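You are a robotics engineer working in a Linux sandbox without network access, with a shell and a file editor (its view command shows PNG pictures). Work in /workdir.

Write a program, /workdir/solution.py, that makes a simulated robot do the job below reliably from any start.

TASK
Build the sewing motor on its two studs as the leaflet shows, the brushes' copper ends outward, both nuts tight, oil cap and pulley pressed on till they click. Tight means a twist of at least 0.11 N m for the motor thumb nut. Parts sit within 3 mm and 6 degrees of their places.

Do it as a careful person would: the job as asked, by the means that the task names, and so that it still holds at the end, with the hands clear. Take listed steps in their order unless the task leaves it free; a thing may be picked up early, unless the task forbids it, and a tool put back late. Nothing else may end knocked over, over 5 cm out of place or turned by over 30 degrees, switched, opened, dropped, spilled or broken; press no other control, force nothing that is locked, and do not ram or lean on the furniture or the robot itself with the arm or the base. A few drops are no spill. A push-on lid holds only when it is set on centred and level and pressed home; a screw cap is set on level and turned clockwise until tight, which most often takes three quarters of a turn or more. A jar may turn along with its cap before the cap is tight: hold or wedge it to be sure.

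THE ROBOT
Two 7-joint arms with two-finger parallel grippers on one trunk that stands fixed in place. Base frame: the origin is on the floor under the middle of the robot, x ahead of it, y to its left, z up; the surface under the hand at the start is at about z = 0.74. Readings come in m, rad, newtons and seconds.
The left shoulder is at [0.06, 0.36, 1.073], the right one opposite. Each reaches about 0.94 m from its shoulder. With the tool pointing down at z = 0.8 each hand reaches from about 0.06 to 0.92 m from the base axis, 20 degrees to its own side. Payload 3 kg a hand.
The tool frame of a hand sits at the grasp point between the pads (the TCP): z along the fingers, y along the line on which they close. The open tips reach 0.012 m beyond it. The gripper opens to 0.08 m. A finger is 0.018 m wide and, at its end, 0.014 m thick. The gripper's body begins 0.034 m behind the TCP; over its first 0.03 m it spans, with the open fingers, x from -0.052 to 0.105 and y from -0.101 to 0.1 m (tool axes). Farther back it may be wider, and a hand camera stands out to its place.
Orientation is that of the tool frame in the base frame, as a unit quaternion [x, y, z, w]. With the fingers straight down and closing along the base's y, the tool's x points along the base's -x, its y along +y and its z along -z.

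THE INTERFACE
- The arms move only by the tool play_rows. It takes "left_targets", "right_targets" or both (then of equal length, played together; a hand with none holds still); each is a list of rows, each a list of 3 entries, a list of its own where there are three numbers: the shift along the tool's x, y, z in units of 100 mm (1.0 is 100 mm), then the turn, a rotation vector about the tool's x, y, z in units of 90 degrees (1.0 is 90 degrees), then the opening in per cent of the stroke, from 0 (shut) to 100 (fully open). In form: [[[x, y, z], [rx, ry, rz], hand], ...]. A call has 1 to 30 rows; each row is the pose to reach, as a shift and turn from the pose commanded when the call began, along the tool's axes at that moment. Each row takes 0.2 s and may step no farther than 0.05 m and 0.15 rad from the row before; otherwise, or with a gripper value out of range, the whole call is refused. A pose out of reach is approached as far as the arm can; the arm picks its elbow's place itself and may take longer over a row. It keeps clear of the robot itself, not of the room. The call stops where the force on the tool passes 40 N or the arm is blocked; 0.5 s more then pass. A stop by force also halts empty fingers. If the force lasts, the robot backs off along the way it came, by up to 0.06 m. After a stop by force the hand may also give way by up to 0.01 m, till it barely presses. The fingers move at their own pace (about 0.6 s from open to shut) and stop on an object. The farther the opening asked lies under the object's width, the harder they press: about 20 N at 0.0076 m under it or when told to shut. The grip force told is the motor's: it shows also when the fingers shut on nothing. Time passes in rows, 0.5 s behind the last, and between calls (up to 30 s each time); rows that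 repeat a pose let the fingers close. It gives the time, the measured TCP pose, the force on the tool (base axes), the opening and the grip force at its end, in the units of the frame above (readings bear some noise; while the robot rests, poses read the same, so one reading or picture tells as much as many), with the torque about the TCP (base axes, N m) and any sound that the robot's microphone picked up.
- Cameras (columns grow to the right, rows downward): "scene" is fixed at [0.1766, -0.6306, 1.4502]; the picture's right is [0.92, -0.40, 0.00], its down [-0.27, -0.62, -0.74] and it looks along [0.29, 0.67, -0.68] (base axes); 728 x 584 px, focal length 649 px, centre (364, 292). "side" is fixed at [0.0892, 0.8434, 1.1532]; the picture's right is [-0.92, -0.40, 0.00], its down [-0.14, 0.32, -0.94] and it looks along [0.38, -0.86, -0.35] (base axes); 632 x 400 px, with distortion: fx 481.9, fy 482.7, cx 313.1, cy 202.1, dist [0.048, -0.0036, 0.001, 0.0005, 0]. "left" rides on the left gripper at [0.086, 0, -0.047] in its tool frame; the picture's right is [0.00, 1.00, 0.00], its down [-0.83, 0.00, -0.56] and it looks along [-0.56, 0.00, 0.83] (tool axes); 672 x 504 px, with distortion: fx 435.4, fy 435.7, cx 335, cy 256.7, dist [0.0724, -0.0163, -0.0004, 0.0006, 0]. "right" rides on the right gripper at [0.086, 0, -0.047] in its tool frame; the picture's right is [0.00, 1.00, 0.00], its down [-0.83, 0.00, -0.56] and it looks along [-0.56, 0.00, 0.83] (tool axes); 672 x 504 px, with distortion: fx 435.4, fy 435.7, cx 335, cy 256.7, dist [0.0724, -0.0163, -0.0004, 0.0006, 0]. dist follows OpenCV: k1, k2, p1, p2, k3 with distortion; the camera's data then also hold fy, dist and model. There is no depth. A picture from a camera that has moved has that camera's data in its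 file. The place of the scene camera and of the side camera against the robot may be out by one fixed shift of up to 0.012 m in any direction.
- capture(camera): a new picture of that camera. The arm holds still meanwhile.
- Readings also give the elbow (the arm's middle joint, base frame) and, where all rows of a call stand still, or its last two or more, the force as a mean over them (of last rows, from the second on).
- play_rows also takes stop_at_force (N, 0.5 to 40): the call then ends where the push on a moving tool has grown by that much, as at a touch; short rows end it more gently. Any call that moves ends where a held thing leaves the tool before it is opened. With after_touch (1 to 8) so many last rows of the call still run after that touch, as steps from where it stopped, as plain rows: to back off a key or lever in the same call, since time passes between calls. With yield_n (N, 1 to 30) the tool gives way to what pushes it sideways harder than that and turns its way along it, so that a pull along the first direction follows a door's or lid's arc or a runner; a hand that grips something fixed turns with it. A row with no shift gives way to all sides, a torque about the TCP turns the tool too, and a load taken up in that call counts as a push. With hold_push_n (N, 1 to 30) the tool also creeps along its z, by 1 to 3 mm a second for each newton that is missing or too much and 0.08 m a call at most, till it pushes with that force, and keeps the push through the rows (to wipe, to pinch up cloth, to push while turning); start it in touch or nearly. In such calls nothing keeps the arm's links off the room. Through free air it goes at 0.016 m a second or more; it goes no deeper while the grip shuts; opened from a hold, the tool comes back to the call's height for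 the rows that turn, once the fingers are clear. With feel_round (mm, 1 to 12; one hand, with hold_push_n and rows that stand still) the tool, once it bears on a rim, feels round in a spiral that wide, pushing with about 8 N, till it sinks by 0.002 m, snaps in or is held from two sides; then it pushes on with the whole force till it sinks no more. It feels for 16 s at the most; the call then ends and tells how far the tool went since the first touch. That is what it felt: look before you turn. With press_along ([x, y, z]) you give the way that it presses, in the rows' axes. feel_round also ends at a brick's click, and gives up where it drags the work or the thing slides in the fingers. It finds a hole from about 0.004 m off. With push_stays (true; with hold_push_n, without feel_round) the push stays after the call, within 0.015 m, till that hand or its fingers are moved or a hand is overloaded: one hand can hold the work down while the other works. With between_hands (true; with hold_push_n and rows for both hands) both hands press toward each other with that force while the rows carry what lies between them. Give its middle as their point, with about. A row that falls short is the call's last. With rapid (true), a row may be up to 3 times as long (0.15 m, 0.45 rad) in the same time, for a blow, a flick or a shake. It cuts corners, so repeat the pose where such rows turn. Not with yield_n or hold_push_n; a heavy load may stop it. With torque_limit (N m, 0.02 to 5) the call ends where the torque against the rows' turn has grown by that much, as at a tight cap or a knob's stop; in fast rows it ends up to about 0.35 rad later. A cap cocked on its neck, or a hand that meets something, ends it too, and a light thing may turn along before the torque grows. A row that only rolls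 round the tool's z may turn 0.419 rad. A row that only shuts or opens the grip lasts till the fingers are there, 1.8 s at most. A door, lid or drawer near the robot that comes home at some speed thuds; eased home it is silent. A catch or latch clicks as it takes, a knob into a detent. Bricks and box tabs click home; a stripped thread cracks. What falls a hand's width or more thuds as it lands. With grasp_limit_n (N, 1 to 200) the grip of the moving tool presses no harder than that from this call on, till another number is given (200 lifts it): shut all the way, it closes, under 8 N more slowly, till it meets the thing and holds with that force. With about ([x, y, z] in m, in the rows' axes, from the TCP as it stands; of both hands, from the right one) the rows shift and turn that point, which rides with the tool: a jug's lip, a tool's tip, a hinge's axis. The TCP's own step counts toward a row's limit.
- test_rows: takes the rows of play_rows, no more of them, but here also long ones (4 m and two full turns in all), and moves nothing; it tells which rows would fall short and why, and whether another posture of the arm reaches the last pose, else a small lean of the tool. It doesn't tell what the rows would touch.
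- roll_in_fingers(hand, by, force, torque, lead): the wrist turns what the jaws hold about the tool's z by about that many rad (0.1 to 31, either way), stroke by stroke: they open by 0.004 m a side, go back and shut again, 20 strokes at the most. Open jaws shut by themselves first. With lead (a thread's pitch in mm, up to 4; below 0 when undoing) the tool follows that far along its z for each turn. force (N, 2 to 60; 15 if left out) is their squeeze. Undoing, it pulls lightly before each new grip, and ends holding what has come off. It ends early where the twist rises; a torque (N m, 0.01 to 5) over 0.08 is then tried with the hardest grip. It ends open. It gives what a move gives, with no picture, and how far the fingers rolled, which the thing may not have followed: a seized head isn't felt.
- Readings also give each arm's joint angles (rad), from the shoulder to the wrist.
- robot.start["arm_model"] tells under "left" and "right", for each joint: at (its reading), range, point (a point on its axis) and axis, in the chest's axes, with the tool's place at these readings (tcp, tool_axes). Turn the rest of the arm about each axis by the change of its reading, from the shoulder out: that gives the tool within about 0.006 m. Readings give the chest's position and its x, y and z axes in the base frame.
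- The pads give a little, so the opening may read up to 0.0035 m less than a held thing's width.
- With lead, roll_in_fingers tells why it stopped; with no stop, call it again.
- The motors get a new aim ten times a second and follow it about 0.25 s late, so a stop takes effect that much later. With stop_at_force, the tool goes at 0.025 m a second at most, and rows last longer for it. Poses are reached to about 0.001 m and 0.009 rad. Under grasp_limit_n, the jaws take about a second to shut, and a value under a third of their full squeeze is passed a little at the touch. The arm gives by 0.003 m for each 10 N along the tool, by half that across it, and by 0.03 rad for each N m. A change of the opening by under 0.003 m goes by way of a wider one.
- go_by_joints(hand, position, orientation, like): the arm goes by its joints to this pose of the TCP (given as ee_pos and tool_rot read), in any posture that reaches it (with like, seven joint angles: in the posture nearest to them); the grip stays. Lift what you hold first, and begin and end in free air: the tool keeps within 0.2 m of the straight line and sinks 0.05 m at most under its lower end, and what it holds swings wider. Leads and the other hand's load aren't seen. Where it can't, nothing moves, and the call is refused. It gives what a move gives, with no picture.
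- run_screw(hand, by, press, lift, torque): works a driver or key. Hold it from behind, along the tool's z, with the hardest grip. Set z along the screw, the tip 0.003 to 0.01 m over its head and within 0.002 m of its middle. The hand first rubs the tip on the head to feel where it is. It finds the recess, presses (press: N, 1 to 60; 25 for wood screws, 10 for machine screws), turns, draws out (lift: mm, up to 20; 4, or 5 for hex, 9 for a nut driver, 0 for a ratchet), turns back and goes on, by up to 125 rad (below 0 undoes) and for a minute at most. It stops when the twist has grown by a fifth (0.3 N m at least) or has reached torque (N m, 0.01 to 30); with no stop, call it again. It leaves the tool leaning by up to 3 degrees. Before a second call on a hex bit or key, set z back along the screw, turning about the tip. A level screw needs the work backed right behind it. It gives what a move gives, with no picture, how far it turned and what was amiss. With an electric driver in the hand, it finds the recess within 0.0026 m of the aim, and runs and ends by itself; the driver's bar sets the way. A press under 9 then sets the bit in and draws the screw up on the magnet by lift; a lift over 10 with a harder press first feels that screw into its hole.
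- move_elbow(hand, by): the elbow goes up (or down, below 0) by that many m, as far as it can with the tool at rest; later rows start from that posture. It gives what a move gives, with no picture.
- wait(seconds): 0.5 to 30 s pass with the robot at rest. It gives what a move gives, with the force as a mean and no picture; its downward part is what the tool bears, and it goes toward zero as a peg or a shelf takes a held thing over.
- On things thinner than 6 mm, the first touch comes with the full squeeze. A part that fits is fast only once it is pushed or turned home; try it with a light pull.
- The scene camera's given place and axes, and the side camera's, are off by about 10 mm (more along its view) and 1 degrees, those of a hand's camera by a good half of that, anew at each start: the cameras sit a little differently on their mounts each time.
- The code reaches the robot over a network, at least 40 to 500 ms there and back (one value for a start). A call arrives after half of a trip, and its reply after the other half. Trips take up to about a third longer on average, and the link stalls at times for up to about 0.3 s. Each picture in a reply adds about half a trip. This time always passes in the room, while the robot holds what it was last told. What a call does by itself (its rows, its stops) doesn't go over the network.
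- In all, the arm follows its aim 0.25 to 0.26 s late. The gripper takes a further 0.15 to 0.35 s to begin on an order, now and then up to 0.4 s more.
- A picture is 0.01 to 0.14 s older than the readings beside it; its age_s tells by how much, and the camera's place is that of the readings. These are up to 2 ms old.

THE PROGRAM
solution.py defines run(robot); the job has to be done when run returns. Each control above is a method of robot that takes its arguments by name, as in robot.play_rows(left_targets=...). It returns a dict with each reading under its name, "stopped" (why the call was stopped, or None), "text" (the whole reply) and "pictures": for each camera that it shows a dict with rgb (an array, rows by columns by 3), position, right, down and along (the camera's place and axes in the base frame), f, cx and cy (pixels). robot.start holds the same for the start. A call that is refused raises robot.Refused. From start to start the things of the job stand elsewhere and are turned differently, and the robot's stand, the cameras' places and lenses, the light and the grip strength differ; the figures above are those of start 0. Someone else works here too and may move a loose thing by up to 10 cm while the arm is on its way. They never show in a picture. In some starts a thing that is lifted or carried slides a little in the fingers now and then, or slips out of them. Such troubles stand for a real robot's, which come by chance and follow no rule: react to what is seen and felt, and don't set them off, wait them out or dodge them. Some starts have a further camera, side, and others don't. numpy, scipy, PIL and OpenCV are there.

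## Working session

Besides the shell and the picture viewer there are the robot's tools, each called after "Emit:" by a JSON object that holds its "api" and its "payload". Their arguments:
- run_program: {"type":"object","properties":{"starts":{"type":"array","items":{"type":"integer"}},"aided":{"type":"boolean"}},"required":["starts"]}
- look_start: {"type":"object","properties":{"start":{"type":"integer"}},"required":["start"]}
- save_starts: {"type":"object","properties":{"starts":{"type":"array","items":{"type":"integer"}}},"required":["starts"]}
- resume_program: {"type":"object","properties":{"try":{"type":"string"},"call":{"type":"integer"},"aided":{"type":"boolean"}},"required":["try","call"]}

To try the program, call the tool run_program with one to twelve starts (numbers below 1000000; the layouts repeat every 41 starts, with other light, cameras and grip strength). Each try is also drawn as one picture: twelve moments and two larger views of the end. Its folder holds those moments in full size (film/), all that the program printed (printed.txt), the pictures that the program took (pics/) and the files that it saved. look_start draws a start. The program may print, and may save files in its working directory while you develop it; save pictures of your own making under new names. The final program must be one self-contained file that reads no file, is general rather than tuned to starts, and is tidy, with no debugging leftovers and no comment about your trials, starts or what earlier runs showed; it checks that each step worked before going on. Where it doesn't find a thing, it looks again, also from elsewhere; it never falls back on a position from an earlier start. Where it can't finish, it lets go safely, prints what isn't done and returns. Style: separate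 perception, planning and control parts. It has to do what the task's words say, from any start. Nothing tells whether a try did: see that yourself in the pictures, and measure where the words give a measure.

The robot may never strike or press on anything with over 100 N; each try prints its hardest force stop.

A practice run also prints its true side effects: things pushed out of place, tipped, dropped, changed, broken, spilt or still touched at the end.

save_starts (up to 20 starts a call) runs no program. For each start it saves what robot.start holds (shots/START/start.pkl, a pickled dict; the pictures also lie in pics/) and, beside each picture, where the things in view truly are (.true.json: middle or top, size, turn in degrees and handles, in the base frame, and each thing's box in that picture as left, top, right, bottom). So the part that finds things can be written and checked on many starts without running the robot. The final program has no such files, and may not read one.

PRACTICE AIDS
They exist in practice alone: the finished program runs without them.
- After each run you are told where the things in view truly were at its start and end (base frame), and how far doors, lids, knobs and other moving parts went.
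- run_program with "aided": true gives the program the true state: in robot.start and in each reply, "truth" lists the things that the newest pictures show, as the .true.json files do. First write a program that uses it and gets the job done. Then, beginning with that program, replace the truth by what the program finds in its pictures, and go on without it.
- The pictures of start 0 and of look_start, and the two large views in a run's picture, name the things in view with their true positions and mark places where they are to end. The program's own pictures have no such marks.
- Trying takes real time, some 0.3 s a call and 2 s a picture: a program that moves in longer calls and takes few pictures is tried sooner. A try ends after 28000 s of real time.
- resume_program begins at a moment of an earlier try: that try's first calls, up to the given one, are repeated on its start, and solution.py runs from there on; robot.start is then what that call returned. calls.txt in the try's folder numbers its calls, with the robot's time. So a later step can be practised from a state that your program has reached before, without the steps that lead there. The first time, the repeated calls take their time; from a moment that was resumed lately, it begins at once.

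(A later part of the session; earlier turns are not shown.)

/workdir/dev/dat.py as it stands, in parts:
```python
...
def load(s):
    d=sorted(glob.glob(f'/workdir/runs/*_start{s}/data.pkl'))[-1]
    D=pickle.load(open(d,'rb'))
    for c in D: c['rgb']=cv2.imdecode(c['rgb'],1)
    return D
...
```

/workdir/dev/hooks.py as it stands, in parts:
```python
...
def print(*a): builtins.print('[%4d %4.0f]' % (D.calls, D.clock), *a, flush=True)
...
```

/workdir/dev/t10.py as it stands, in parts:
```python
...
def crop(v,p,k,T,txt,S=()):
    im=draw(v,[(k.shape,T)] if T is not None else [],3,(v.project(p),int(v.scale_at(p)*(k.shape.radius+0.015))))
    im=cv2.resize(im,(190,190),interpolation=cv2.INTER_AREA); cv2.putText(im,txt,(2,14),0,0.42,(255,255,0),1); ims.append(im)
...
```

```bash
cd /workdir && cat src/d_view.py src/e1_calib.py
```

```text
# ======================================================================================
# Perception: pictures and edge fitting
# ======================================================================================

CAMERA_PITCH = np.arctan2(0.5618, 0.8273)
CAMERA_MOUNT = frame([0.086, 0, -0.047], turn(Y * -CAMERA_PITCH) @ turn(Z * np.pi / 2))


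def tint_gap(tints, colours):
    """How far each tint lies from the nearest of the named colours."""
    gaps = []
    for a, b in np.array([PALETTE[name] for name in colours], float):
        share = np.clip((tints[:, :2] - a) @ (b - a) / np.sum((b - a) ** 2), 0, 1)
        gaps.append(np.linalg.norm(tints[:, :2] - a - np.outer(share, b - a), axis=1))
    return np.min(gaps, axis=0)


class Camera:
    """A hand camera: where it sits in the tool frame, and the gains that take out its colour cast."""

    def __init__(self, side):
        self.side = side
        self.mount = CAMERA_MOUNT
        self.balance = np.ones(3)


class View:
    """One picture from a hand camera, with its lens and the tool pose it was taken from."""

    SECTORS = 8
    SLOPE_STEPS = 512
    RIM = 80

    def __init__(self, picture, camera, tcp, opening):
        self.rgb = np.asarray(picture["rgb"])
        self.camera, self.opening = camera, opening
        axes = Rotation.from_matrix(np.array([picture["right"], picture["down"], picture["along"]], float).T)
        self.read_tool = frame(tcp, axes.as_matrix() @ CAMERA_MOUNT[:3, :3].T)
        self.tool = self.read_tool
        self.focal = np.array([picture["f"], picture.get("fy", picture["f"])])
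        self.centre = np.array([picture["cx"], picture["cy"]])
        self.dist = np.array(picture.get("dist", np.zeros(5)), float)
        self.mask_fingers()

    def mask_fingers(self):
        """Marks as usable all of the picture but its rim and the fingers."""
        self.usable = np.zeros(self.rgb.shape[:2], np.uint8)
        self.usable[4:-3, 3:-3] = 1
        for corners in box_corners(hand_boxes(self.opening)[:3]).reshape(-1, 8, 3):
            hull = cv2.convexHull(self.project(corners, self.camera.mount).astype(np.int32))
            cv2.fillConvexPoly(self.usable, hull, 0)

    @property
    def pose(self):
        """The camera's frame: x right, y down, z along."""
        return self.tool @ self.camera.mount

    @property
    def eye(self):
        return self.pose[:3, 3]

    def project(self, points, pose=None):
        P = apply(inverse(self.pose if pose is None else pose), points)
        x, y = np.moveaxis(np.clip(P[..., :2] / np.maximum(P[..., 2:], 1e-3), -1.5, 1.5), -1, 0)
        k1, k2, p1, p2, k3 = self.dist
        r2 = x * x + y * y
        gain = 1 + r2 * (k1 + r2 * (k2 + r2 * k3))
        return np.stack([x * gain + 2 * p1 * x * y + p2 * (r2 + 2 * x * x),
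                         y * gain + 2 * p2 * x * y + p1 * (r2 + 2 * y * y)], -1) * self.focal + self.centre

    def on_plane(self, pixels, z):
        K = np.array([[self.focal[0], 0, self.centre[0]], [0, self.focal[1], self.centre[1]], [0, 0, 1]])
        flat = cv2.undistortPoints(np.array(pixels, float).reshape(-1, 1, 2), K, self.dist).reshape(-1, 2)
        rays = np.c_[flat, np.ones(len(flat))] @ self.pose[:3, :3].T
        return self.eye + rays * ((z - self.eye[2]) / np.minimum(rays[:, 2:], -1e-3))

    def scale_at(self, point):
        """Pixels per metre."""
        return self.focal[0] / max((point - self.eye) @ self.pose[:3, 2], 0.02)

    @staticmethod
    def sample(image, pixels):
        pixels = np.asarray(pixels, np.float32)
        flat = pixels.reshape(-1, 2)
        padded = np.zeros((max(1, -(-len(flat) // 256)) * 256, 2), np.float32)
        padded[:len(flat)] = flat
        out = cv2.remap(image, padded.reshape(-1, 256, 2), None, cv2.INTER_LINEAR)
        return out.reshape((-1,) + image.shape[2:])[:len(flat)].reshape(pixels.shape[:-1] + image.shape[2:])

    def shows(self, pixels):
        return self.sample(self.usable, pixels) > 0

    def tints(self, pixels):
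        """The colours at these pixels as log(red / green), log(blue / green) and log(green)."""
        r, g, b = np.log(self.sample(self.rgb, pixels) * self.camera.balance + 6).T
        return np.c_[r - g, b - g, g]

    def colour_share(self, points, colours):
        """How many of the points show one of the colours rather than the board, the table or some other."""
        pixels = self.project(points)
        tints = self.tints(pixels[self.shows(pixels)])
        own, ground = tint_gap(tints, colours), tint_gap(tints, ["board", "table"])
        return np.sum((own < 0.17) & (own < ground + 0.02) | (tints[:, 2] > 5.4) & (ground > 0.12)) / max(len(tints), 1)

    def slopes(self):
        """How the colour changes along the rows and down the columns; about SLOPE_STEPS at a plain edge."""
        smooth = cv2.GaussianBlur(self.rgb.astype(np.float32), (0, 0), 0.7)
        scale = 0.045 * (cv2.GaussianBlur(smooth.mean(2), (0, 0), 6) + 45)[..., None]
        return [(cv2.Scharr(smooth, cv2.CV_32F, *d) * (self.SLOPE_STEPS / 32) / scale).astype(np.int16) for d in ((1, 0), (0, 1))]

    def edge_strength(self, pixels, normals):
        gx, gy = (self.sample(g, pixels) / np.float32(self.SLOPE_STEPS) for g in self.slopes)
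        nx, ny = normals[..., :1], normals[..., 1:]
        across = np.sum((gx * nx + gy * ny) ** 2, -1)
        along = np.sum((gy * nx - gx * ny) ** 2, -1)
        return np.sqrt(np.maximum(across - 2 * along, 0) / 3)

    def edge_maps(self):
        """For each direction of an edge's normal: how surely such an edge runs near each pixel (0 to 255), within a rim."""
        gx, gy = (g / np.float32(self.SLOPE_STEPS) for g in self.slopes)
        xx, xy, yy = ((a * b).sum(2) for a, b in ((gx, gx), (gx, gy), (gy, gy)))
        maps = []
        for angle in np.arange(self.SECTORS) * np.pi / self.SECTORS:
            c, s = np.float32(np.cos(angle)), np.float32(np.sin(angle))
            across = c * c * xx + 2 * c * s * xy + s * s * yy
            strength = np.sqrt(np.maximum(3 * across - 2 * (xx + yy), 0) / 3)
            maps.append(cv2.GaussianBlur(np.clip(strength - 0.2, 0, 1), (0, 0), 1.0) * 255)
        return np.pad(np.array(maps, np.uint8), [(0, 0), (self.RIM, self.RIM), (self.RIM, self.RIM)])


class Outline:
    """The edges of a shape that one view should show, and where the picture has them."""

    def __init__(self, view, edges):
        self.view = view
        self.points, self.ways = edges[:, :3], edges[:, 3:]

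    @classmethod
    def of(cls, view, shape, pose, screens=(), most=500):
        """Leaves out what the picture doesn't hold and what the parts in screens hide."""
        edges = shape.seen_edges(apply(inverse(pose), view.eye))
        edges = edges[view.shows(view.project(apply(pose, edges[:, :3])))]
        edges = edges[::1 + len(edges) // most]
        for other in screens:
            to_other = inverse(other.pose)
            edges = edges[~other.shape.hides(apply(to_other @ pose, edges[:, :3]), apply(to_other, view.eye))]
        return cls(view, edges)

    def placed(self, pose):
        pixels, ahead = self.view.project(apply(pose, [self.points, self.points + 1e-4 * self.ways]))
        ways = unit(ahead - pixels)
        return pixels, np.c_[-ways[:, 1], ways[:, 0]]

    def slide(self, pose, reach):
        """The shift within reach pixels that lays the outline best on the picture's edges, and its merit."""
        pixels, normals = self.placed(pose)
        maps, reach = self.view.edge_maps, min(reach, View.RIM - 20)
        sectors = np.round(np.arctan2(normals[:, 1], normals[:, 0]) / np.pi * len(maps)).astype(int) % len(maps)
        windows = np.lib.stride_tricks.sliding_window_view(maps, (2 * reach + 1,) * 2, axis=(1, 2))
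        u, v = np.round(pixels).astype(int).T + View.RIM - reach
        ok = (u >= 0) & (v >= 0) & (u < windows.shape[2]) & (v < windows.shape[1])
        total = windows[sectors[ok], v[ok], u[ok]].sum(0, dtype=np.uint32)
        v, u = np.unravel_index(total.argmax(), total.shape)
        return np.array([u, v]) - reach, total.max() / (255 * max(len(pixels), 1))

    def match(self, pose, reach):
        """For each edge point: its normal, how far along it the picture's edge lies (pixels), and a weight."""
        pixels, normals = self.placed(pose)
        steps = np.arange(-reach - 1, reach + 1.01, 0.5)
        S = self.view.edge_strength(pixels[:, None] + steps[:, None] * normals[:, None], normals[:, None])
        peak = (S[:, 1:-1] >= S[:, :-2]) & (S[:, 1:-1] > S[:, 2:])
        merit = peak * S[:, 1:-1] / (S[:, 1:-1] + 1) * np.exp(-(steps[1:-1] / reach) ** 2)
        rows, k = np.arange(len(S)), merit.argmax(1) + 1
        before, best, after = S[rows, k - 1], S[rows, k], S[rows, k + 1]
        misses = steps[k] + 0.25 * np.clip((before - after) / np.minimum(before - 2 * best + after, -1e-6), -1, 1)
        return normals, misses, np.clip(best - 0.25, 0, 1) * (merit.max(1) > 0)

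    def pulls(self, pose, normals):
        """The edge points in the base frame, and how far each goes along its normal per metre that it shifts."""
        points = apply(pose, self.points)
        pixels = self.view.project(points + 1e-6 * np.vstack([np.eye(3), [0, 0, 0]])[:, None])
        return points, np.sum((pixels[:3] - pixels[3]) * normals, -1).T / 1e-6

    def support(self, pose):
        """For each edge point, how well the picture bears it out (0 to 1)."""
        _, misses, weights = self.match(pose, 2)
        return weights * np.exp(-(misses / 1.2) ** 2)


def leverage(points, pulls, centre, axes=np.eye(3)):
    """How edge points answer to a shift and a turn about centre, both told in axes (n x 6)."""
    return np.c_[pulls @ axes, np.cross(points - centre, pulls) @ axes]


def robust_step(misses, weights, slopes, scale, prior, offset):
    """One Gauss-Newton step that plays down stray edges; prior is each unknown's spread about -offset."""
    step = np.zeros(slopes.shape[1])
    for _ in range(3):
        w = weights / (1 + ((misses - slopes @ step) / scale) ** 2) ** 2
        normal = slopes.T @ (slopes * w[:, None]) + np.diag(1 / prior ** 2)
        step = np.linalg.solve(normal, slopes.T @ (w * misses) - offset / prior ** 2)
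    return step


# ======================================================================================
# Perception: the board, and how the cameras sit
# ======================================================================================

def top_view(view, origin, half, pitch, z):
    """The picture laid out on the level z round origin (rows along its x): colours, and where it is known."""
    x, y = np.meshgrid(*[np.arange(-h, h + pitch / 2, pitch) for h in half], indexing="ij")
    pixels = view.project(apply(frame([*origin[:2, 3], z], origin[:3, :3]), np.stack([x, y, 0 * x], -1)))
    return view.sample(view.rgb, pixels).astype(np.float32), view.shows(pixels)


def is_green(rgb):
    r, g, b = np.moveaxis(np.asarray(rgb, np.float32), -1, 0)
    return (g > 1.12 * r + 2) & (g > 1.08 * b + 2)


def balance_colours(views):
    """Sets each camera's gains so that the board has its own green."""
    for camera in {view.camera for view in views}:
        pixels = np.vstack([view.rgb[::4, ::4].reshape(-1, 3) for view in views if view.camera is camera])
        camera.balance = BOARD_GREEN / np.median(pixels[is_green(pixels)], axis=0)


def find_strip(views, marks, around, half, z, size, merit_of, yaws):
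    """Where a rectangle of that size stands out best in a map of the pixels that marks picks: (merit, pose)."""
    pitch, half = 0.003, np.array(half)
    tops = [top_view(view, around, half, pitch, z) for view in views]
    votes = np.sign(sum(known * (2.0 * marks(rgb) - 1) for rgb, known in tops)).astype(np.float32)
    cells, middle = np.round(np.array(size) / pitch / 2).astype(int) * 2 + 1, (np.array(votes.shape) - 1) / 2
    best = -np.inf, None
    for yaw in yaws:
        warp = cv2.getRotationMatrix2D(tuple(middle[::-1]), -yaw / DEG, 1)
        merit = merit_of(cv2.blur(cv2.warpAffine(votes, warp, votes.shape[::-1]), tuple(cells[::-1]),
                                  borderType=cv2.BORDER_CONSTANT))
        if merit.max() > best[0]:
            offset = (np.array(np.unravel_index(merit.argmax(), merit.shape)) - middle) * pitch
            best = merit.max(), upright([*around[:2, 3], z], yaw_of(around) + yaw) @ frame([*offset, 0])
    return best


def find_board(views):
    """The board's pose, from its green face."""
    merit, pose = find_strip(views, is_green, frame([0.55, 0, 0]), (0.51, 0.9), BOARD_Z, 2 * BOARD_HALF - 0.008,
                             lambda inside: inside, np.arange(-15, 16) * DEG)
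    if merit < 0.45:
        raise Trouble("the board isn't in sight")
    return pose


def find_leaflet(views, board):
    """The middle of the leaflet's foot, where its paper meets the table; None if it isn't clear."""
    def is_paper(rgb):
        return (rgb[..., 0] < 1.4 * rgb[..., 2]) & (rgb[..., 0] > 0.9 * rgb[..., 1]) & (rgb.min(-1) > 45)

    merit, pose = find_strip(views, is_paper, board @ frame(X * (BOARD_HALF[0] + 0.06)), (0.15, 0.48), TABLE_Z,
                             (0.009, 2 * LEAFLET_HALF), lambda paper: paper - np.roll(paper, 3, axis=0),
                             np.arange(-15, 15.1, 0.5) * DEG)
    return pose @ frame(X * -0.0045) if merit > 0.9 else None


def finger_edges(opening):
    """The straight edges that a hand camera sees of its own fingers, in the tool frame."""
    h = opening / 2 / MM
    lines = [((h + 1.5, 9.7), (h + 8.5, 9.7)), ((h + 9.6, -2), (h + 9.6, 8)), ((h + 14.45, -2), (h + 14.45, 8))]
    edges = np.vstack([line_edge((8.8, s * a[0], a[1]), (8.8, s * b[0], b[1]), 0.8) for a, b in lines for s in (1, -1)])
    return edges * [MM, MM, MM, 1, 1, 1]


def calibrate(views, things):
    """Finds how the cameras sit on the hands and where the upright things stand, from many views of them."""
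    cameras = list({view.camera.side: view.camera for view in views}.values())
    prior = np.r_[np.tile([8 * MM] * 3 + [1 * DEG] * 3, len(cameras)), np.tile([0.05, 0.05, 0.3], len(things)),
                  np.full(3 * len(views), 0.1 * MM)]
    first_thing, first_view = 6 * len(cameras), 6 * len(cameras) + 3 * len(things)
    offset = np.zeros(len(prior))

    def equations(k, outline, pose, reach):
        view = outline.view
        if reach > 10:
            normals = outline.placed(pose)[1]
            shift, merit = outline.slide(pose, reach)
            misses, weights = normals @ shift, np.full(len(normals), merit ** 2)
        else:
            normals, misses, weights = outline.match(pose, reach)
        points, pulls = outline.pulls(pose, normals)
        slopes = np.zeros((len(points), len(prior)))
        slopes[:, 6 * cameras.index(view.camera):][:, :6] = -leverage(points, pulls, view.eye, view.tool[:3, :3])
        if k is not None:
            slopes[:, first_thing + 3 * k:][:, :3] = leverage(points, pulls, pose[:3, 3])[:, [0, 1, 5]]
            slopes[:, first_view + 3 * views.index(view):][:, :3] = -pulls
        return misses, weights, slopes

    for stage, reach in enumerate((40, 12, 5, 3, 3, 2, 2, 2)):
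        if stage in (0, 2, 5):
            for view in views:
                view.mask_fingers()
            outlines = [(k, Outline.of(view, thing.shape, thing.pose, [t for t in things if t is not thing]))
                        for view in views for k, thing in enumerate(things)]
        rows = [equations(k, outline, things[k].pose, reach) for k, outline in outlines
                if len(outline.points) > (150 if reach > 10 else 20)]
        if stage > 3:
            rows += [equations(None, Outline(view, finger_edges(view.opening)), view.tool, 2 * reach) for view in views]
        step = robust_step(*map(np.concatenate, zip(*rows)), max(1.0, reach / 2), prior, offset)
        offset += step
        for k, camera in enumerate(cameras):
            camera.mount = nudged(camera.mount, step[6 * k:6 * k + 6])
        for k, thing in enumerate(things):
            x, y, yaw = step[first_thing + 3 * k:][:3]
            thing.pose = nudged(thing.pose, np.array([x, y, 0, 0, 0, yaw]))
        for k, view in enumerate(views):
            view.tool = shifted(view.tool, step[first_view + 3 * k:][:3])
```

```bash
cd /workdir && cat src/e2_find.py src/e3_track.py
```

```text
# ======================================================================================
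# Perception: finding and measuring parts
# ======================================================================================

SMALL = 0.025
LIKELY, SURE, RARELY = 0.22, 0.45, 0.94
FLAT_SPREAD = np.array([6 * MM, 6 * MM, 0.03 * MM, 0.01 * DEG, 0.01 * DEG, 15 * DEG])
TIPPED_SPREAD = np.array([6 * MM, 6 * MM, 0.3 * MM, 4 * DEG, 4 * DEG, 15 * DEG])


def fit(views, shape, pose, spread, axes=np.eye(3), screens=(), reaches=(4, 3, 2, 2)):
    """The pose near the given one that suits the views best; spread is how far it may be off along and about axes."""
    outlines = [o for o in (Outline.of(view, shape, pose, screens, 300) for view in views) if len(o.points) > 8]
    offset = np.zeros(6)
    for reach in reaches if outlines else ():
        middle, rows = apply(pose, shape.middle), []
        for outline in outlines:
            normals, misses, weights = outline.match(pose, reach)
            rows.append((misses, weights, leverage(*outline.pulls(pose, normals), middle, axes)))
        step = robust_step(*map(np.concatenate, zip(*rows)), max(1.0, reach / 2), spread, offset)
        offset += step
        pose = nudged(frame(middle), np.r_[axes @ step[:3], axes @ step[3:]]) @ shifted(pose, -middle)
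    return pose


def seen_in(views, point, margin=0.0):
    """The views that show point, and margin round it."""
    ring = point + margin * np.array([[0, 0, 0], X, -X, Y, -Y])
    return [view for view in views if view.shows(view.project(ring)).all() and (point - view.eye) @ view.pose[:3, 2] > 0.03]


class Sighting(Part):
    """A part as some views suggest it: lying in one of its ways (rest) on a level, flat or tipped off the board's edge."""

    def __init__(self, room, kind, rest, yaw, xy, level, tip):
        R = turn(room.edge_hinge(xy) * tip) @ turn(Z * yaw) @ rest
        super().__init__(kind, room.rest_pose(kind.shape, R, xy, level))
        self.room, self.rest, self.yaw, self.level, self.tip = room, rest, yaw, level, tip

    def can_rest(self):
        """Whether it neither floats beside the board nor sinks into it."""
        if self.level == BOARD_Z:
            return self.room.board_gap(self.middle) < 0.005
        points = apply(self.pose, self.shape.skin)
        return np.minimum(-self.room.board_gap(points), BOARD_Z - points[:, 2]).max() < 0.0025

    def resembles(self, other):
        period = self.kind.period if abs(self.rest[2, 2]) > 0.5 else 2 * np.pi
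        turned = abs(wrap(self.yaw - other.yaw, period)) if period else 0
        return np.linalg.norm(self.middle - other.middle) + (turned + abs(self.tip - other.tip) / 3) * self.shape.radius < 0.003

    def refine(self, views, screens=()):
        for reaches in ((5, 3), (3, 2), (2, 2))[:3 if self.tip else 2]:
            self.pose = fit(views, self.shape, self.pose, TIPPED_SPREAD if self.tip else FLAT_SPREAD, screens=screens, reaches=reaches)
            self.pose = self.room.rest_pose(self.shape, self.pose[:3, :3], self.middle, self.level)
        usual = self.rest is self.kind.rests[0] and not self.tip
        self.merit = merit_of(views, self, screens) * (1 if usual else RARELY) * (1 if self.can_rest() else 0.6)
        return self

    def again(self, view, screens=()):
        """The same sighting, measured anew in another view."""
        found = copy.copy(self)
        found.pose = shifted(self.pose, slid(view, self.shape, self.pose, 0.004)[1] - self.middle)
        return found.refine([view], screens)


def copper_lead(views, pose):
    """How much warmer a brush looks where its copper end should be than at its other end."""
    def warmth(view, points):
        points = points[~BRUSH.shape.hides(points, apply(inverse(pose), view.eye))]
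        pixels = view.project(apply(pose, points))
        tints = view.tints(pixels[view.shows(pixels)])
        return np.mean(tints @ [1, -0.5, 0.3]) if len(tints) else np.nan

    leads = [warmth(view, COPPER_END) - warmth(view, COPPER_END * [1, -0.6, 1]) for view in views]
    return np.mean([lead for lead in leads if np.isfinite(lead)] or [0])


def colour_merit(views, part):
    core = apply(part.pose, part.shape.core)
    merit = min(1.0, 0.25 + 1.25 * np.mean([view.colour_share(core, part.kind.colours) for view in views]))
    return merit * np.interp(copper_lead(views, part.pose), (0, 0.35), (0.5, 1)) if part.kind is BRUSH else merit


def edge_merit(views, part, screens=()):
    support = np.concatenate([Outline.of(view, part.shape, part.pose, screens, 300).support(part.pose) for view in views])
    return support.sum() / (len(support) + 10)


def merit_of(views, part, screens=()):
    """How well the views bear out a part's edges and colours (0 to 1)."""
    return edge_merit(views, part, screens) * colour_merit(views, part)


def slid(view, shape, pose, reach):
    """Where, within reach, the view bears out a shape best: the merit, and the place of the shape's middle."""
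    middle = apply(pose, shape.middle)
    shift, merit = Outline(view, shape.sketch(apply(inverse(pose), view.eye))).slide(pose, int(reach * view.scale_at(middle)) + 1)
    return merit, view.on_plane(view.project(middle) + shift, middle[2])[0]


def levels_at(room, shape, rest, point):
    """The levels on which a shape near point may rest, each with an angle by which it is tipped off the board's edge."""
    half, step = np.ptp(shape.points @ rest[:2].T, axis=0).max() / 2, BOARD_Z - TABLE_Z
    gap = room.board_gap(point)
    levels = [(BOARD_Z, 0)] * bool(gap < 0.014) + [(TABLE_Z, 0)] * bool(gap > -0.008)
    if half > 0.01 and -0.008 < gap < half + 0.008:
        levels += [(TABLE_Z, tip) for tip in np.linspace(np.arcsin(step / (2 * half)), np.arcsin(min(step / half, 0.72)), 3)]
    return levels


def guesses(room, view, kind, spot, reach):
    """For each way that a kind may lie, the best guesses within reach of spot, where the colours suit it too."""
    shape, scale, found = kind.shape, view.scale_at(spot), []
    for rest in kind.rests:
        period = kind.period if abs(rest[2, 2]) > 0.5 else 2 * np.pi
        yaws = np.linspace(0, period, int(np.clip(period * shape.radius * scale / 8, 10 * period / np.pi, 72)) or 1, endpoint=False)
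        height = room.floor(spot) - ((shape.points - shape.middle) @ rest[2]).min()
        middle = view.on_plane(view.project(spot), height)[0]
        tries = [(*slid(view, shape, upright(middle, yaw) @ frame(-rest @ shape.middle, rest), reach), yaw) for yaw in yaws]
        for _, xy, yaw in sorted(tries, key=lambda t: -t[0])[:3]:
            for level, tip in levels_at(room, shape, rest, xy):
                guess = Sighting(room, kind, rest, yaw, xy, level, tip)
                guess.pose = shifted(guess.pose, view.on_plane(view.project(xy), guess.middle[2])[0] - guess.middle)
                merit, middle = slid(view, shape, guess.pose, 0.006)
                guess = Sighting(room, kind, rest, yaw, middle, level, tip)
                guess.merit = merit * colour_merit([view], guess)
                found.append(guess)
    return sorted(found, key=lambda guess: -guess.merit)


def silhouette(view, part, grow=0):
    """The pixels that a part covers."""
    mask = np.zeros(view.usable.shape, np.uint8)
    pixels = view.project(apply(part.pose, part.shape.skin))
    width = int(np.ceil(0.0022 * view.scale_at(part.middle)))
    for u, v in np.unique(np.round(pixels / 2).astype(int) * 2, axis=0):
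        cv2.circle(mask, (int(u), int(v)), width + grow, 1, -1)
    return mask > 0


def busy_spots(room, views, known):
    """Places on and round the board where a view has edges of more than one direction that no known part accounts for."""
    spots = []
    for view in views:
        free = view.usable > 0
        for part in known:
            if np.abs(view.project(part.middle) - view.centre).max() < 450:
                free &= ~silhouette(view, part, 3)
        size = int(0.02 * view.scale_at(view.on_plane(view.centre, BOARD_Z)[0])) | 1
        maps = view.edge_maps[:, View.RIM:-View.RIM, View.RIM:-View.RIM]
        density = np.array([cv2.blur(edges * free.astype(np.float32), (size, size)) for edges in maps]) / 255
        busy = cv2.GaussianBlur(np.minimum(density, np.roll(density, len(density) // 2, axis=0)).max(0), (0, 0), size / 5)
        rows, columns = np.nonzero((busy == cv2.dilate(busy, np.ones((size, size)))) & (busy > 0.055) & free)
        for pixel, strength in zip(np.c_[columns, rows], busy[rows, columns]):
            spot = view.on_plane(pixel, BOARD_Z + 0.005)[0]
            sight = np.linspace(view.on_plane(pixel, TABLE_Z)[0], view.eye, 16)
            if room.may_hold(spot) and room.headroom(spot) > -0.006 and room.leaflet_gap(sight).min() > 0.001:
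                spots.append((strength, spot, view))
    return spots


def overlap(a, b):
    """Whether two parts would take up the same room."""
    if np.linalg.norm(a.middle - b.middle) > a.shape.radius + b.shape.radius:
        return False
    small, large = sorted((a, b), key=lambda part: part.shape.radius)
    points = apply(inverse(large.pose) @ small.pose, small.shape.core)
    return bool(np.mean(large.shape.inside(points)) > 0.1 or np.linalg.norm((a.middle - b.middle)[:2]) < 0.8 * np.sort(large.shape.high - large.shape.low)[1] / 2)


def best_at(room, views, kind, spot, view, known, reach=None):
    """The best sighting of one kind near a spot that view shows; None if there is no likely one."""
    rough = [guess for guess in guesses(room, view, kind, spot, reach or 0.7 * kind.shape.radius + 0.003)
             if not any(overlap(guess, part) for part in known)]
    started, found = [], []
    for guess in rough:
        alike = [other for other in started if other.rest is guess.rest and (other.level, bool(other.tip)) == (guess.level, bool(guess.tip))]
        if guess.merit > max(0.1, 0.7 * rough[0].merit) and len(alike) < 2 and not any(map(guess.resembles, alike)):
            started.append(guess)
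            near = sorted(seen_in(views, guess.middle), key=lambda view: -view.scale_at(guess.middle))[:3] or [view]
            found.append(guess.refine(near, [p for p in known if np.linalg.norm(p.middle - guess.middle) < 0.13]))
    return max(found, key=lambda sighting: sighting.merit, default=None)


def likely_spots(kind, spots):
    """The spots that have a kind's colours round them, the best first, and no more than two at one place."""
    radius = min(kind.shape.radius, 0.035)
    disc = np.array([[r * np.cos(a), r * np.sin(a), 0] for r in (0.15, 0.4, 0.65) for a in np.arange(0, 6.2, 0.4)]) * radius
    rated = [(strength * share, spot, view) for strength, spot, view in spots
             if (share := view.colour_share(spot + disc, kind.colours)) > 0.06]
    chosen = []
    for _, spot, view in sorted(rated, key=lambda rating: -rating[0]):
        if sum(np.linalg.norm(spot - other) < 0.6 * radius + 0.004 for other, _ in chosen) < 2:
            chosen.append((spot, view))
    return chosen


def find_parts(room, views, wanted, known):
    """Sightings of the wanted kinds among the things that aren't known; those that it doesn't find are left out."""
    spots, found, small = busy_spots(room, views, known), [], []
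    for kind in sorted(set(wanted), key=lambda kind: -kind.shape.volume):
        rivals = [other for other in wanted if other in look_alikes(kind)]
        taken = [s for s in small if s.merit > SURE + 0.1 and s.kind not in rivals]
        sightings, sure = [], []
        for spot, view in likely_spots(kind, spots)[:36]:
            if len(sure) < len(rivals) and not any(covers(s, view, spot) for s in sure + taken):
                sighting = best_at(room, views, kind, spot, view, known + found)
                if sighting and sighting.merit > LIKELY:
                    sightings.append(sighting)
                    sure += [sighting] * bool(sighting.merit > SURE and not any(overlap(sighting, s) for s in sure))
        if kind.shape.radius < SMALL:
            small += sightings
        elif sightings:
            found.append(max(sightings, key=lambda sighting: sighting.merit))
            spots = [(strength, spot, view) for strength, spot, view in spots if not covers(found[-1], view, spot)]
    return found + share_out(small, [kind for kind in wanted if kind.shape.radius < SMALL])


def covers(part, view, spot):
    """Whether, in a view, a part accounts for what is seen at spot."""
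    gaps = np.linalg.norm(view.project(apply(part.pose, part.shape.skin)) - view.project(spot), axis=1)
    return gaps.min() < 0.003 * view.scale_at(spot)


def share_out(sightings, wanted):
    """Picks sightings at different places for the wanted kinds, so that their merits add up to the most."""
    places = []
    for sighting in sorted(sightings, key=lambda sighting: -sighting.merit):
        place = next((place for place in places if overlap(place[0], sighting)), None)
        if place is None:
            places.append([sighting])
        else:
            place.append(sighting)
    best = [[next((s for s in place if s.kind is kind and s.merit > LIKELY), None) for kind in wanted] for place in places]
    merits = np.array([[s.merit if s else 0 for s in row] for row in best]).reshape(len(places), len(wanted))
    return [best[k][n] for k, n in zip(*optimize.linear_sum_assignment(-merits)) if best[k][n]]


# ======================================================================================
# Perception: keeping track of what is known
# ======================================================================================

GRIPPED_SPREAD = np.array([1.5 * MM, 0.2 * MM, 0.05 * MM, 0.05 * DEG, 0.05 * DEG, 0.1 * DEG])
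SEATED_SPREAD = np.array([0.3 * MM, 0.3 * MM, 3 * MM, 2 * DEG, 2 * DEG, 2 * DEG])
SLID_SPREAD = np.array([5 * MM, 0.2 * MM, 3 * MM, 0.2 * DEG, 8 * DEG, 0.3 * DEG])
LEANING_SPREAD = np.array([4 * MM, 4 * MM, 0.1 * MM, 4 * DEG, 4 * DEG, 0.1 * DEG])
SHAFT_END = Kind("shaft end", [Lathe([(0, 108, 0), (3.1, 108, 0), (3.1, 120.6), (1.9, 122), (0, 122)])], ["steel"])


def screens_for(room, part):
    """The parts that may hide some of this one."""
    return [other for other in room.parts if other is not part
            and np.linalg.norm(other.middle - part.middle) < other.shape.radius + part.shape.radius + 0.03]


def refit(views, part, reach, screens=(), spread=FLAT_SPREAD):
    """The part, at its own height, where the views show it within reach of its known place; with the merit of that."""
    near = sorted(seen_in(views, part.middle), key=lambda view: -view.scale_at(part.middle))[:3] or views[:1]
    pose = shifted(part.pose, slid(near[0], part.shape, part.pose, reach)[1] - part.middle) if reach else part.pose
    found = Part(part.kind, fit(near, part.shape, pose, spread, screens=screens))
    found.merit, found.on_peg = merit_of(near, found, screens), part.on_peg
    return found


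def find_base(room, views, known=()):
    """The motor's base, from single views whose cameras need not be calibrated."""
    found = []
    for spot, view in likely_spots(BASE, busy_spots(room, views, known))[:10]:
        found += filter(None, [best_at(room, [view], BASE, spot, view, [])])
        if any(sighting.merit > SURE for sighting in found):
            break
    return max((sighting for sighting in found if sighting.merit > LIKELY), key=lambda sighting: sighting.merit, default=None)


def find_pegged(room, views):
    """The parts on the board's own pegs; the board's pose is made to suit them."""
    places = np.array([place for _, place in PEGS]) * MM
    parts = [refit(views, Part(kind, room.board @ frame(place), on_peg=True), 0.006) for (kind, _), place in zip(PEGS, places)]
    seen = apply(inverse(room.board), [part.pose[:3, 3] for part in parts])
    good = np.array([part.merit > 0.35 for part in parts]) & (np.linalg.norm(seen - places, axis=1) < 0.008)
    if good.sum() >= 3:
        a, b = places[good] - places[good].mean(0), seen[good] - seen[good].mean(0)
        change = upright((0, 0, 0), np.arctan2(np.cross(a, b)[:, 2].sum(), np.sum(a[:, :2] * b[:, :2])))
        room.board = room.board @ shifted(change, (seen[good].mean(0) - apply(change, places[good].mean(0))) * [1, 1, 0])
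    return [part if ok else Part(part.kind, room.board @ frame(place), on_peg=True) for part, place, ok in zip(parts, places, good)]


def resight(room, view, part):
    """A part as a close view shows it. It may turn out to be a look-alike, or to lie another way; None if it isn't there."""
    screens = screens_for(room, part)
    if part.kind is ARMATURE and part.on_peg:
        pivot = room.stand.pose[:3, 3] + Z * room.stand.shape.high[2]
        leans = [0 * X] + [turn(Z * bearing) @ X * lean for lean in (3 * DEG, 6 * DEG) for bearing in np.arange(0, 6.2, np.pi / 4)]
        poses = [frame(pivot, turn(lean)) @ frame(Z * -STAND_DEPTH) for lean in leans]
        poses.sort(key=lambda pose: -Outline(view, part.shape.sketch(apply(inverse(pose), view.eye))).slide(pose, 2)[1])
        found = [refit([view], Part(ARMATURE, pose, on_peg=True), 0, spread=LEANING_SPREAD) for pose in poses[:4]]
    elif part.on_peg:
        found = [refit([view], part, 0.005, screens)]
    else:
        found = [part.again(view, screens)] if isinstance(part, Sighting) else []
        if part.shape.radius < SMALL or not found or found[0].merit < SURE:
            found += [best_at(room, [view], kind, part.middle, view, screens, 0.014) for kind in look_alikes(part.kind)]
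    return max((sighting for sighting in found if sighting and sighting.merit > 0.3), key=lambda sighting: sighting.merit, default=None)


def slide_between(shape, A, B):
    """How far a shape's middle shifts and its axis turns from one pose to another."""
    return np.linalg.norm(apply(A, shape.middle) - apply(B, shape.middle)), np.arccos(np.clip(A[:3, 2] @ B[:3, 2], -1, 1))


def slid_across(view, kind, in_hand, axes, screens=()):
    """A held part's pose in the tool frame, moved along the first of the axes to where the view shows it."""
    starts = [shifted(view.tool @ in_hand, axes[:, 0] * x * MM) for x in (0, -1.3, 1.3)]
    found = [Part(kind, fit([view], kind.shape, start, GRIPPED_SPREAD, axes, screens)) for start in starts]
    return inverse(view.tool) @ max(found, key=lambda part: edge_merit([view], part, screens)).pose


def measure_gripped(view, part, askew):
    """How a part that has just been gripped, and still lies on the ground, sits in the tool frame."""
    in_hand = inverse(view.tool) @ part.pose
    if askew:
        return in_hand
    across = inverse(in_hand)[:3, 1]
    if part.kind.period:
        across = across * [1, 1, 0] if abs(across[2]) < 0.5 else across
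        square = np.eye(3)[np.abs(across).argmax()] * np.sign(across[np.abs(across).argmax()])
        across = square if across @ square > np.cos(8 * DEG) else across
    else:
        across = across * [1, 1, 0]
    middle = apply(in_hand, part.shape.middle)
    R = swing(in_hand[:3, :3] @ across, Y) @ in_hand[:3, :3]
    in_hand = frame(middle * [1, 0, 1] - R @ part.shape.middle, R)
    level = np.c_[np.cross(view.tool[:3, 1], Z), view.tool[:3, 1], Z]
    return slid_across(view, part.kind, in_hand, level)


def measure_load(view, load, screens=()):
    """How a held part sits in the tool frame: as before, unless the view shows that it has slid."""
    def rated(in_hand):
        return edge_merit([view], Part(load.kind, view.tool @ in_hand), screens), in_hand

    def fitted(start):
        pose = fit([view], load.shape, view.tool @ start, SLID_SPREAD, view.tool[:3, :3], screens, (6, 4, 3, 2))
        return rated(inverse(view.tool) @ pose)

    kept = rated(load.in_hand)
    if kept[0] > 0.55:
        return load.in_hand
    starts = [frame([x, 0, z], turn(Y * pitch * DEG)) @ load.in_hand
              for x in np.arange(-6, 6.1, 2) * MM for z in np.arange(-2, 10.1, 2) * MM for pitch in (-16, -8, 0, 8, 16)]
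    edges = Outline.of(view, load.shape, view.tool @ load.in_hand, screens, 120)
    starts.sort(key=lambda start: -edges.slide(view.tool @ start, 2)[1])
    merit, in_hand = max(map(fitted, [load.in_hand] + starts[:5]), key=lambda result: result[0])
    moved = np.linalg.norm(edges.placed(view.tool @ in_hand)[0] - edges.placed(view.tool @ load.in_hand)[0], axis=1)
    if merit < max(kept[0] + 0.12, 0.3) or moved.mean() < 1.5:
        return load.in_hand
    across = rated(slid_across(view, load.kind, load.in_hand, view.tool[:3, :3], screens))
    return across[1] if moved.mean() < 4 and across[0] > merit - 0.06 else in_hand


def held_part(view, load):
    return [Part(load.kind, view.tool @ load.in_hand)] if load else []


def measure_motor(view, motor, load=None):
    """Sets the motor to where a view shows its base; False if the view doesn't show it near its known place."""
    screens = [part for part in motor.parts[1:] if part.shape.radius > 0.016] + held_part(view, load)
    found = [refit([view], motor.base, reach, screens) for reach in (0, 0.012)]
    merit, _, base = max((edge_merit([view], base, screens), -k, base) for k, base in enumerate(found))
    if merit > 0.3:
        motor.move_to(frame([*base.pose[:2, 3], BOARD_Z], turn(Z * yaw_of(base.pose))))
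    return merit > 0.3


def measure_plate(view, motor, load):
    """Sets the brush plate, which has play on the studs, to where a view shows it."""
    plate = motor.last(PLATE)
    found = refit([view], plate, 0, [motor.base] + held_part(view, load))
    if found.merit > 0.3 and gap_between(found.pose, plate.pose)[0] < 0.002:
        plate.pose = found.pose


def measure_shaft(view, motor, load=None):
    """Sets the armature's lean to where a view shows the end of its shaft."""
    armature = motor.last(ARMATURE)
    foot = motor.base.pose @ frame(Z * 27 * MM)
    end = refit([view], Part(SHAFT_END, foot), 0.0025, held_part(view, load))
    if end.merit > 0.3 and gap_between(end.pose, foot)[0] < 0.0035:
        armature.pose = frame(foot[:3, 3], swing(Z, end.middle - foot[:3, 3]) @ foot[:3, :3])


def measure_seated(view, motor, step):
    """The part of a step, as a view shows it at or over its seat."""
    seat = motor.way_in(step)
    rises = [0, *np.arange(2 * MM, min(step.entry - seat[2, 3], 0.04) + 2 * MM, 2.5 * MM)]
    found = [Part(step.kind, shifted(seat, Z * rise)) for rise in rises]
    found[1:] = sorted(found[1:], key=lambda part: -Outline.of(view, part.shape, part.pose, most=120).slide(part.pose, 3)[1])[:3]
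    found = [refit([view], part, 0, motor.parts, SEATED_SPREAD) for part in found]
    return max(found, key=lambda part: part.merit + 0.04 * (part is found[0]))
```

```bash
cd /workdir && ls runs/ | tail -20; ls runs/026_start160 runs/026_start160/film; tail -30 runs/026_start160/printed.txt | cut -c1-260
```

```text
021_start77
021_start78
021_start79
021_start80
022_start0
023_start0
024_start0
025_start0
026_start124
026_start125
026_start126
026_start127
026_start128
026_start131
026_start141
026_start142
026_start143
026_start151
026_start155
026_start160
runs/026_start160:
calls.txt
film
film.png
looks
pics
printed.txt
solution.py
state

runs/026_start160/film:
00_0s.png
01_13s.png
02_19s.png
03_32s.png
04_43s.png
05_55s.png
06_61s.png
07_74s.png
08_88s.png
09_127s.png
10_135s.png
11_147s.png
[  71  129] REFUSED go_by_joints it found no way there; nothing moved {'position': array([0.24, 0.32, 0.93]), 'like': array([ 1.32,  0.62, -0.  ,  1.54, -0.  ,  0.98, -0.52]), 'orientation': array([ 0.79, -0.61,  0.  , -0.  ])}
[  72  129] REFUSED go_by_joints it found no way there; nothing moved {'position': array([0.27, 0.28, 0.91]), 'like': array([ 1.22,  0.55,  0.05,  1.71, -0.02,  0.88, -1.42]), 'orientation': array([ 0.97, -0.22, -0.  ,  0.  ])}
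[  73  129] REFUSED go_by_joints it found no way there; nothing moved {'position': array([0.28, 0.26, 0.9 ]), 'like': array([ 1.17,  0.52,  0.07,  1.79, -0.03,  0.84, -1.87]), 'orientation': array([ 1.  , -0.01, -0.01, -0.  ])}
[  73  129] lower bush: the right arm refused a move: it found no way there; nothing moved
[  73  129] == lower bush real 263
[  73  129]   plan right bearing bush lean -0 head -120 c0.5 open+14  
[  74  129] REFUSED go_by_joints it found no way there; nothing moved {'position': array([0.24, 0.32, 0.93]), 'like': array([ 1.32,  0.62,  0.  ,  1.54, -0.  ,  0.98,  0.27]), 'orientation': array([-0.5 ,  0.87, -0.  ,  0.  ])}
[  75  129] REFUSED go_by_joints it found no way there; nothing moved {'position': array([0.27, 0.28, 0.91]), 'like': array([ 1.22,  0.55,  0.05,  1.71, -0.02,  0.88, -1.03]), 'orientation': array([ 0.91, -0.41, -0.  ,  0.  ])}
[  76  129] REFUSED go_by_joints it found no way there; nothing moved {'position': array([0.28, 0.26, 0.9 ]), 'like': array([ 1.17,  0.52,  0.07,  1.79, -0.03,  0.84, -1.68]), 'orientation': array([ 0.99, -0.11, -0.01, -0.  ])}
[  76  129] lower bush: the right arm refused a move: it found no way there; nothing moved
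[  76  129] == lower bush real 267
[  76  129]   plan right bearing bush lean -0 head 120 c2.5 open+14  
[  78  135] REFUSED go_by_joints it found no way there; nothing moved {'position': array([0.24, 0.32, 0.86]), 'like': array([ 0.54,  1.12,  1.09,  1.49, -1.04,  1.18, -3.42]), 'orientation': array([0.5 , 0.87, 0.  , 0.  ])}
[  79  135] REFUSED go_by_joints it found no way there; nothing moved {'position': array([0.22, 0.26, 0.84]), 'like': array([ 0.83,  0.77,  0.6 ,  1.69, -0.54,  1.01, -2.87]), 'orientation': array([ 0.77,  0.64, -0.05,  0.06])}
[  80  135] REFUSED go_by_joints it found no way there; nothing moved {'position': array([0.25, 0.25, 0.87]), 'like': array([ 0.97,  0.59,  0.35,  1.78, -0.29,  0.93, -2.6 ]), 'orientation': array([ 0.9 ,  0.44, -0.03,  0.05])}
[  80  135] lower bush: the right arm refused a move: it found no way there; nothing moved
[  80  135] == lower bush real 271
[  80  135]   plan right bearing bush lean 0 head 30 c5.2 open+14  
[  81  135] REFUSED go_by_joints it found no way there; nothing moved {'position': array([0.24, 0.32, 0.81]), 'like': array([ 1.32,  0.81, -0.  ,  1.55, -0.  ,  0.79, -2.35]), 'orientation': array([0.97, 0.26, 0.  , 0.  ])}
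[  82  135] REFUSED go_by_joints it found no way there; nothing moved {'position': array([0.26, 0.28, 0.87]), 'like': array([ 1.21,  0.61,  0.05,  1.71, -0.02,  0.82, -2.34]), 'orientation': array([ 0.97,  0.23, -0.01, -0.  ])}
[  83  135] REFUSED go_by_joints it found no way there; nothing moved {'position': array([0.28, 0.26, 0.9 ]), 'like': array([ 1.16,  0.52,  0.08,  1.79, -0.03,  0.83, -2.33]), 'orientation': array([ 0.98,  0.22, -0.01, -0.  ])}
[  83  135] lower bush: the right arm refused a move: it found no way there; nothing moved
[  86  143]     . go_by_joints z380.2 F [0.1 6.3 0. ] T [-0.44  0.04  0.04] stopped (right hand): the force on the tool passed its limit at 40 N (the readings are from after the stop); t stops so far: 1, the hardest at 40 N
[  86  143] the right arm was stopped on its way (stopped (right hand): the force on the tool passed its limit at 40 N (the readings are from after the stop); the commanded pose is now the measured one)
[  87  144]     . go_by_joints z380.3 F [3.9 5.4 0.8] T [-0.49  0.24  0.27] stopped (right hand): the force on the tool passed its limit at 40 N (the readings are from after the stop); t stops so far: 2, the hardest at 40 N
[  87  144] the right arm was stopped on its way (stopped (right hand): the force on the tool passed its limit at 40 N (the readings are from after the stop); the commanded pose is now the measured one)
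[  88  147]     . go_by_joints z379.4 F [0.  0.2 1.1] T [-0.03 -0.01  0.29] stopped (right hand): the force on the tool passed its limit at 42 N (the readings are from after the stop); t stops so far: 3, the hardest at 42 N
[  88  147] the right arm was stopped on its way (stopped (right hand): the force on the tool passed its limit at 42 N (the readings are from after the stop); the commanded pose is now the measured one)
[  88  147] Not done: the lower bush isn't fitted; the lower wick isn't fitted; the brush plate isn't fitted; the first brush isn't fitted; the second brush isn't fitted; the field stack isn't fitted; the armature isn't fitted; the fan isn't fitted; the thrust
[  88  147] END real 281 cpu 34
```

```bash
cd /workdir && python - <<'E'
from PIL import Image
ims=[Image.open('runs/026_start160/film/11_147s.png'),Image.open('runs/026_start160/film/09_127s.png')]
print([i.size for i in ims])
W=sum(i.size[0] for i in ims);H=max(i.size[1] for i in ims)
o=Image.new('RGB',(W,H));x=0
for i in ims:o.paste(i,(x,0));x+=i.size[0]
o.save('/tmp/m.png')
E
tail -5 runs/026_start160/calls.txt | cut -c1-400; ls shots | head -80 | tr '\n' ' '; ls shots/37 shots/37/pics 2>/dev/null
```

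```text
[(640, 400), (640, 400)]
66 138.0 s play_rows
67 140.5 s go_by_joints
68 142.9 s go_by_joints
69 144.5 s go_by_joints
70 146.6 s go_by_joints
0 1 10 11 12 13 14 15 16 17 18 19 2 20 21 22 23 24 25 26 27 28 29 3 30 31 32 33 34 35 36 37 38 39 4 5 6 7 8 9 shots/37:
pics
start.pkl

shots/37/pics:
000_left.json
000_left.png
000_left.true.json
000_right.json
000_right.png
000_right.true.json
000_scene.json
000_scene.png
000_scene.true.json
000_side.json
000_side.png
000_side.true.json
```

View /tmp/m.png

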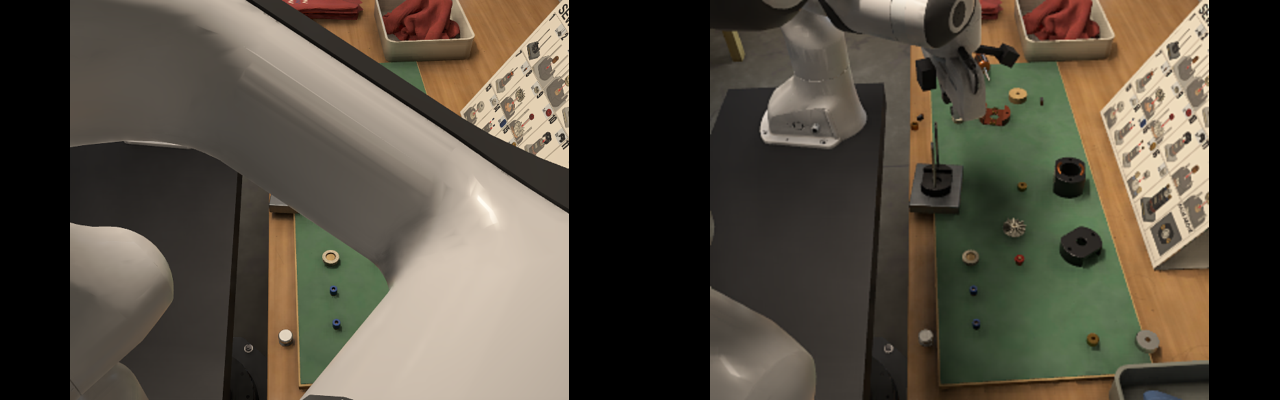

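```bash
cd /workdir && python - <<'E'
from PIL import Image
im=Image.open('runs/026_start160/film.png'); print(im.size)
w,h=im.size
im.crop((0,int(h*0.55),w,h)).save('/tmp/m.png')
import json,glob
for s in (37,0,1,2,3,4,5,6):
  for c in ('scene','side'):
    try: print(s,c,json.load(open(f'shots/{s}/pics/000_{c}.json'))['position'])
    except Exception as e: pass
E
ls runs/026_start160/pics | tail -3; python - <<'E'
import json
for c in ('scene','side','left','right'):
    t=json.load(open(f'/workdir/shots/37/pics/000_{c}.true.json'))
    t=t if isinstance(t,list) else t.get('things',t)
    print(c,[(x['name'],[round(v,2) for v in x.get('centre',[])]) for x in t if abs(x['centre'][1])>0.42])
E
```

```text
(1280, 1000)
37 scene [0.0431, 1.0234, 1.1357]
37 side [-0.3324, -0.4412, 1.1355]
0 scene [0.1766, -0.6306, 1.4502]
0 side [0.0892, 0.8434, 1.1532]
1 scene [0.7687, 0.0687, 1.8173]
1 side [0.3549, 0.9161, 1.126]
2 scene [0.0959, -0.6917, 1.4578]
2 side [0.7001, 0.7234, 1.1267]
3 scene [0.1663, 0.8427, 1.0781]
3 side [0.8497, -0.7278, 1.076]
4 scene [0.2268, 0.7133, 1.5477]
4 side [0.876, 0.7578, 1.1952]
5 scene [0.0484, 0.7606, 1.4346]
5 side [0.8897, -0.5558, 1.0687]
6 scene [-0.0737, -0.0082, 1.4849]
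6 side [0.6677, 0.794, 1.1021]
074_right.png
077_right.json
077_right.png
scene [('armature', [0.4, 0.51, 0.77])]
side [('armature', [0.4, 0.51, 0.77])]
left [('armature', [0.4, 0.51, 0.77])]
right [('armature', [0.4, 0.51, 0.77])]
```

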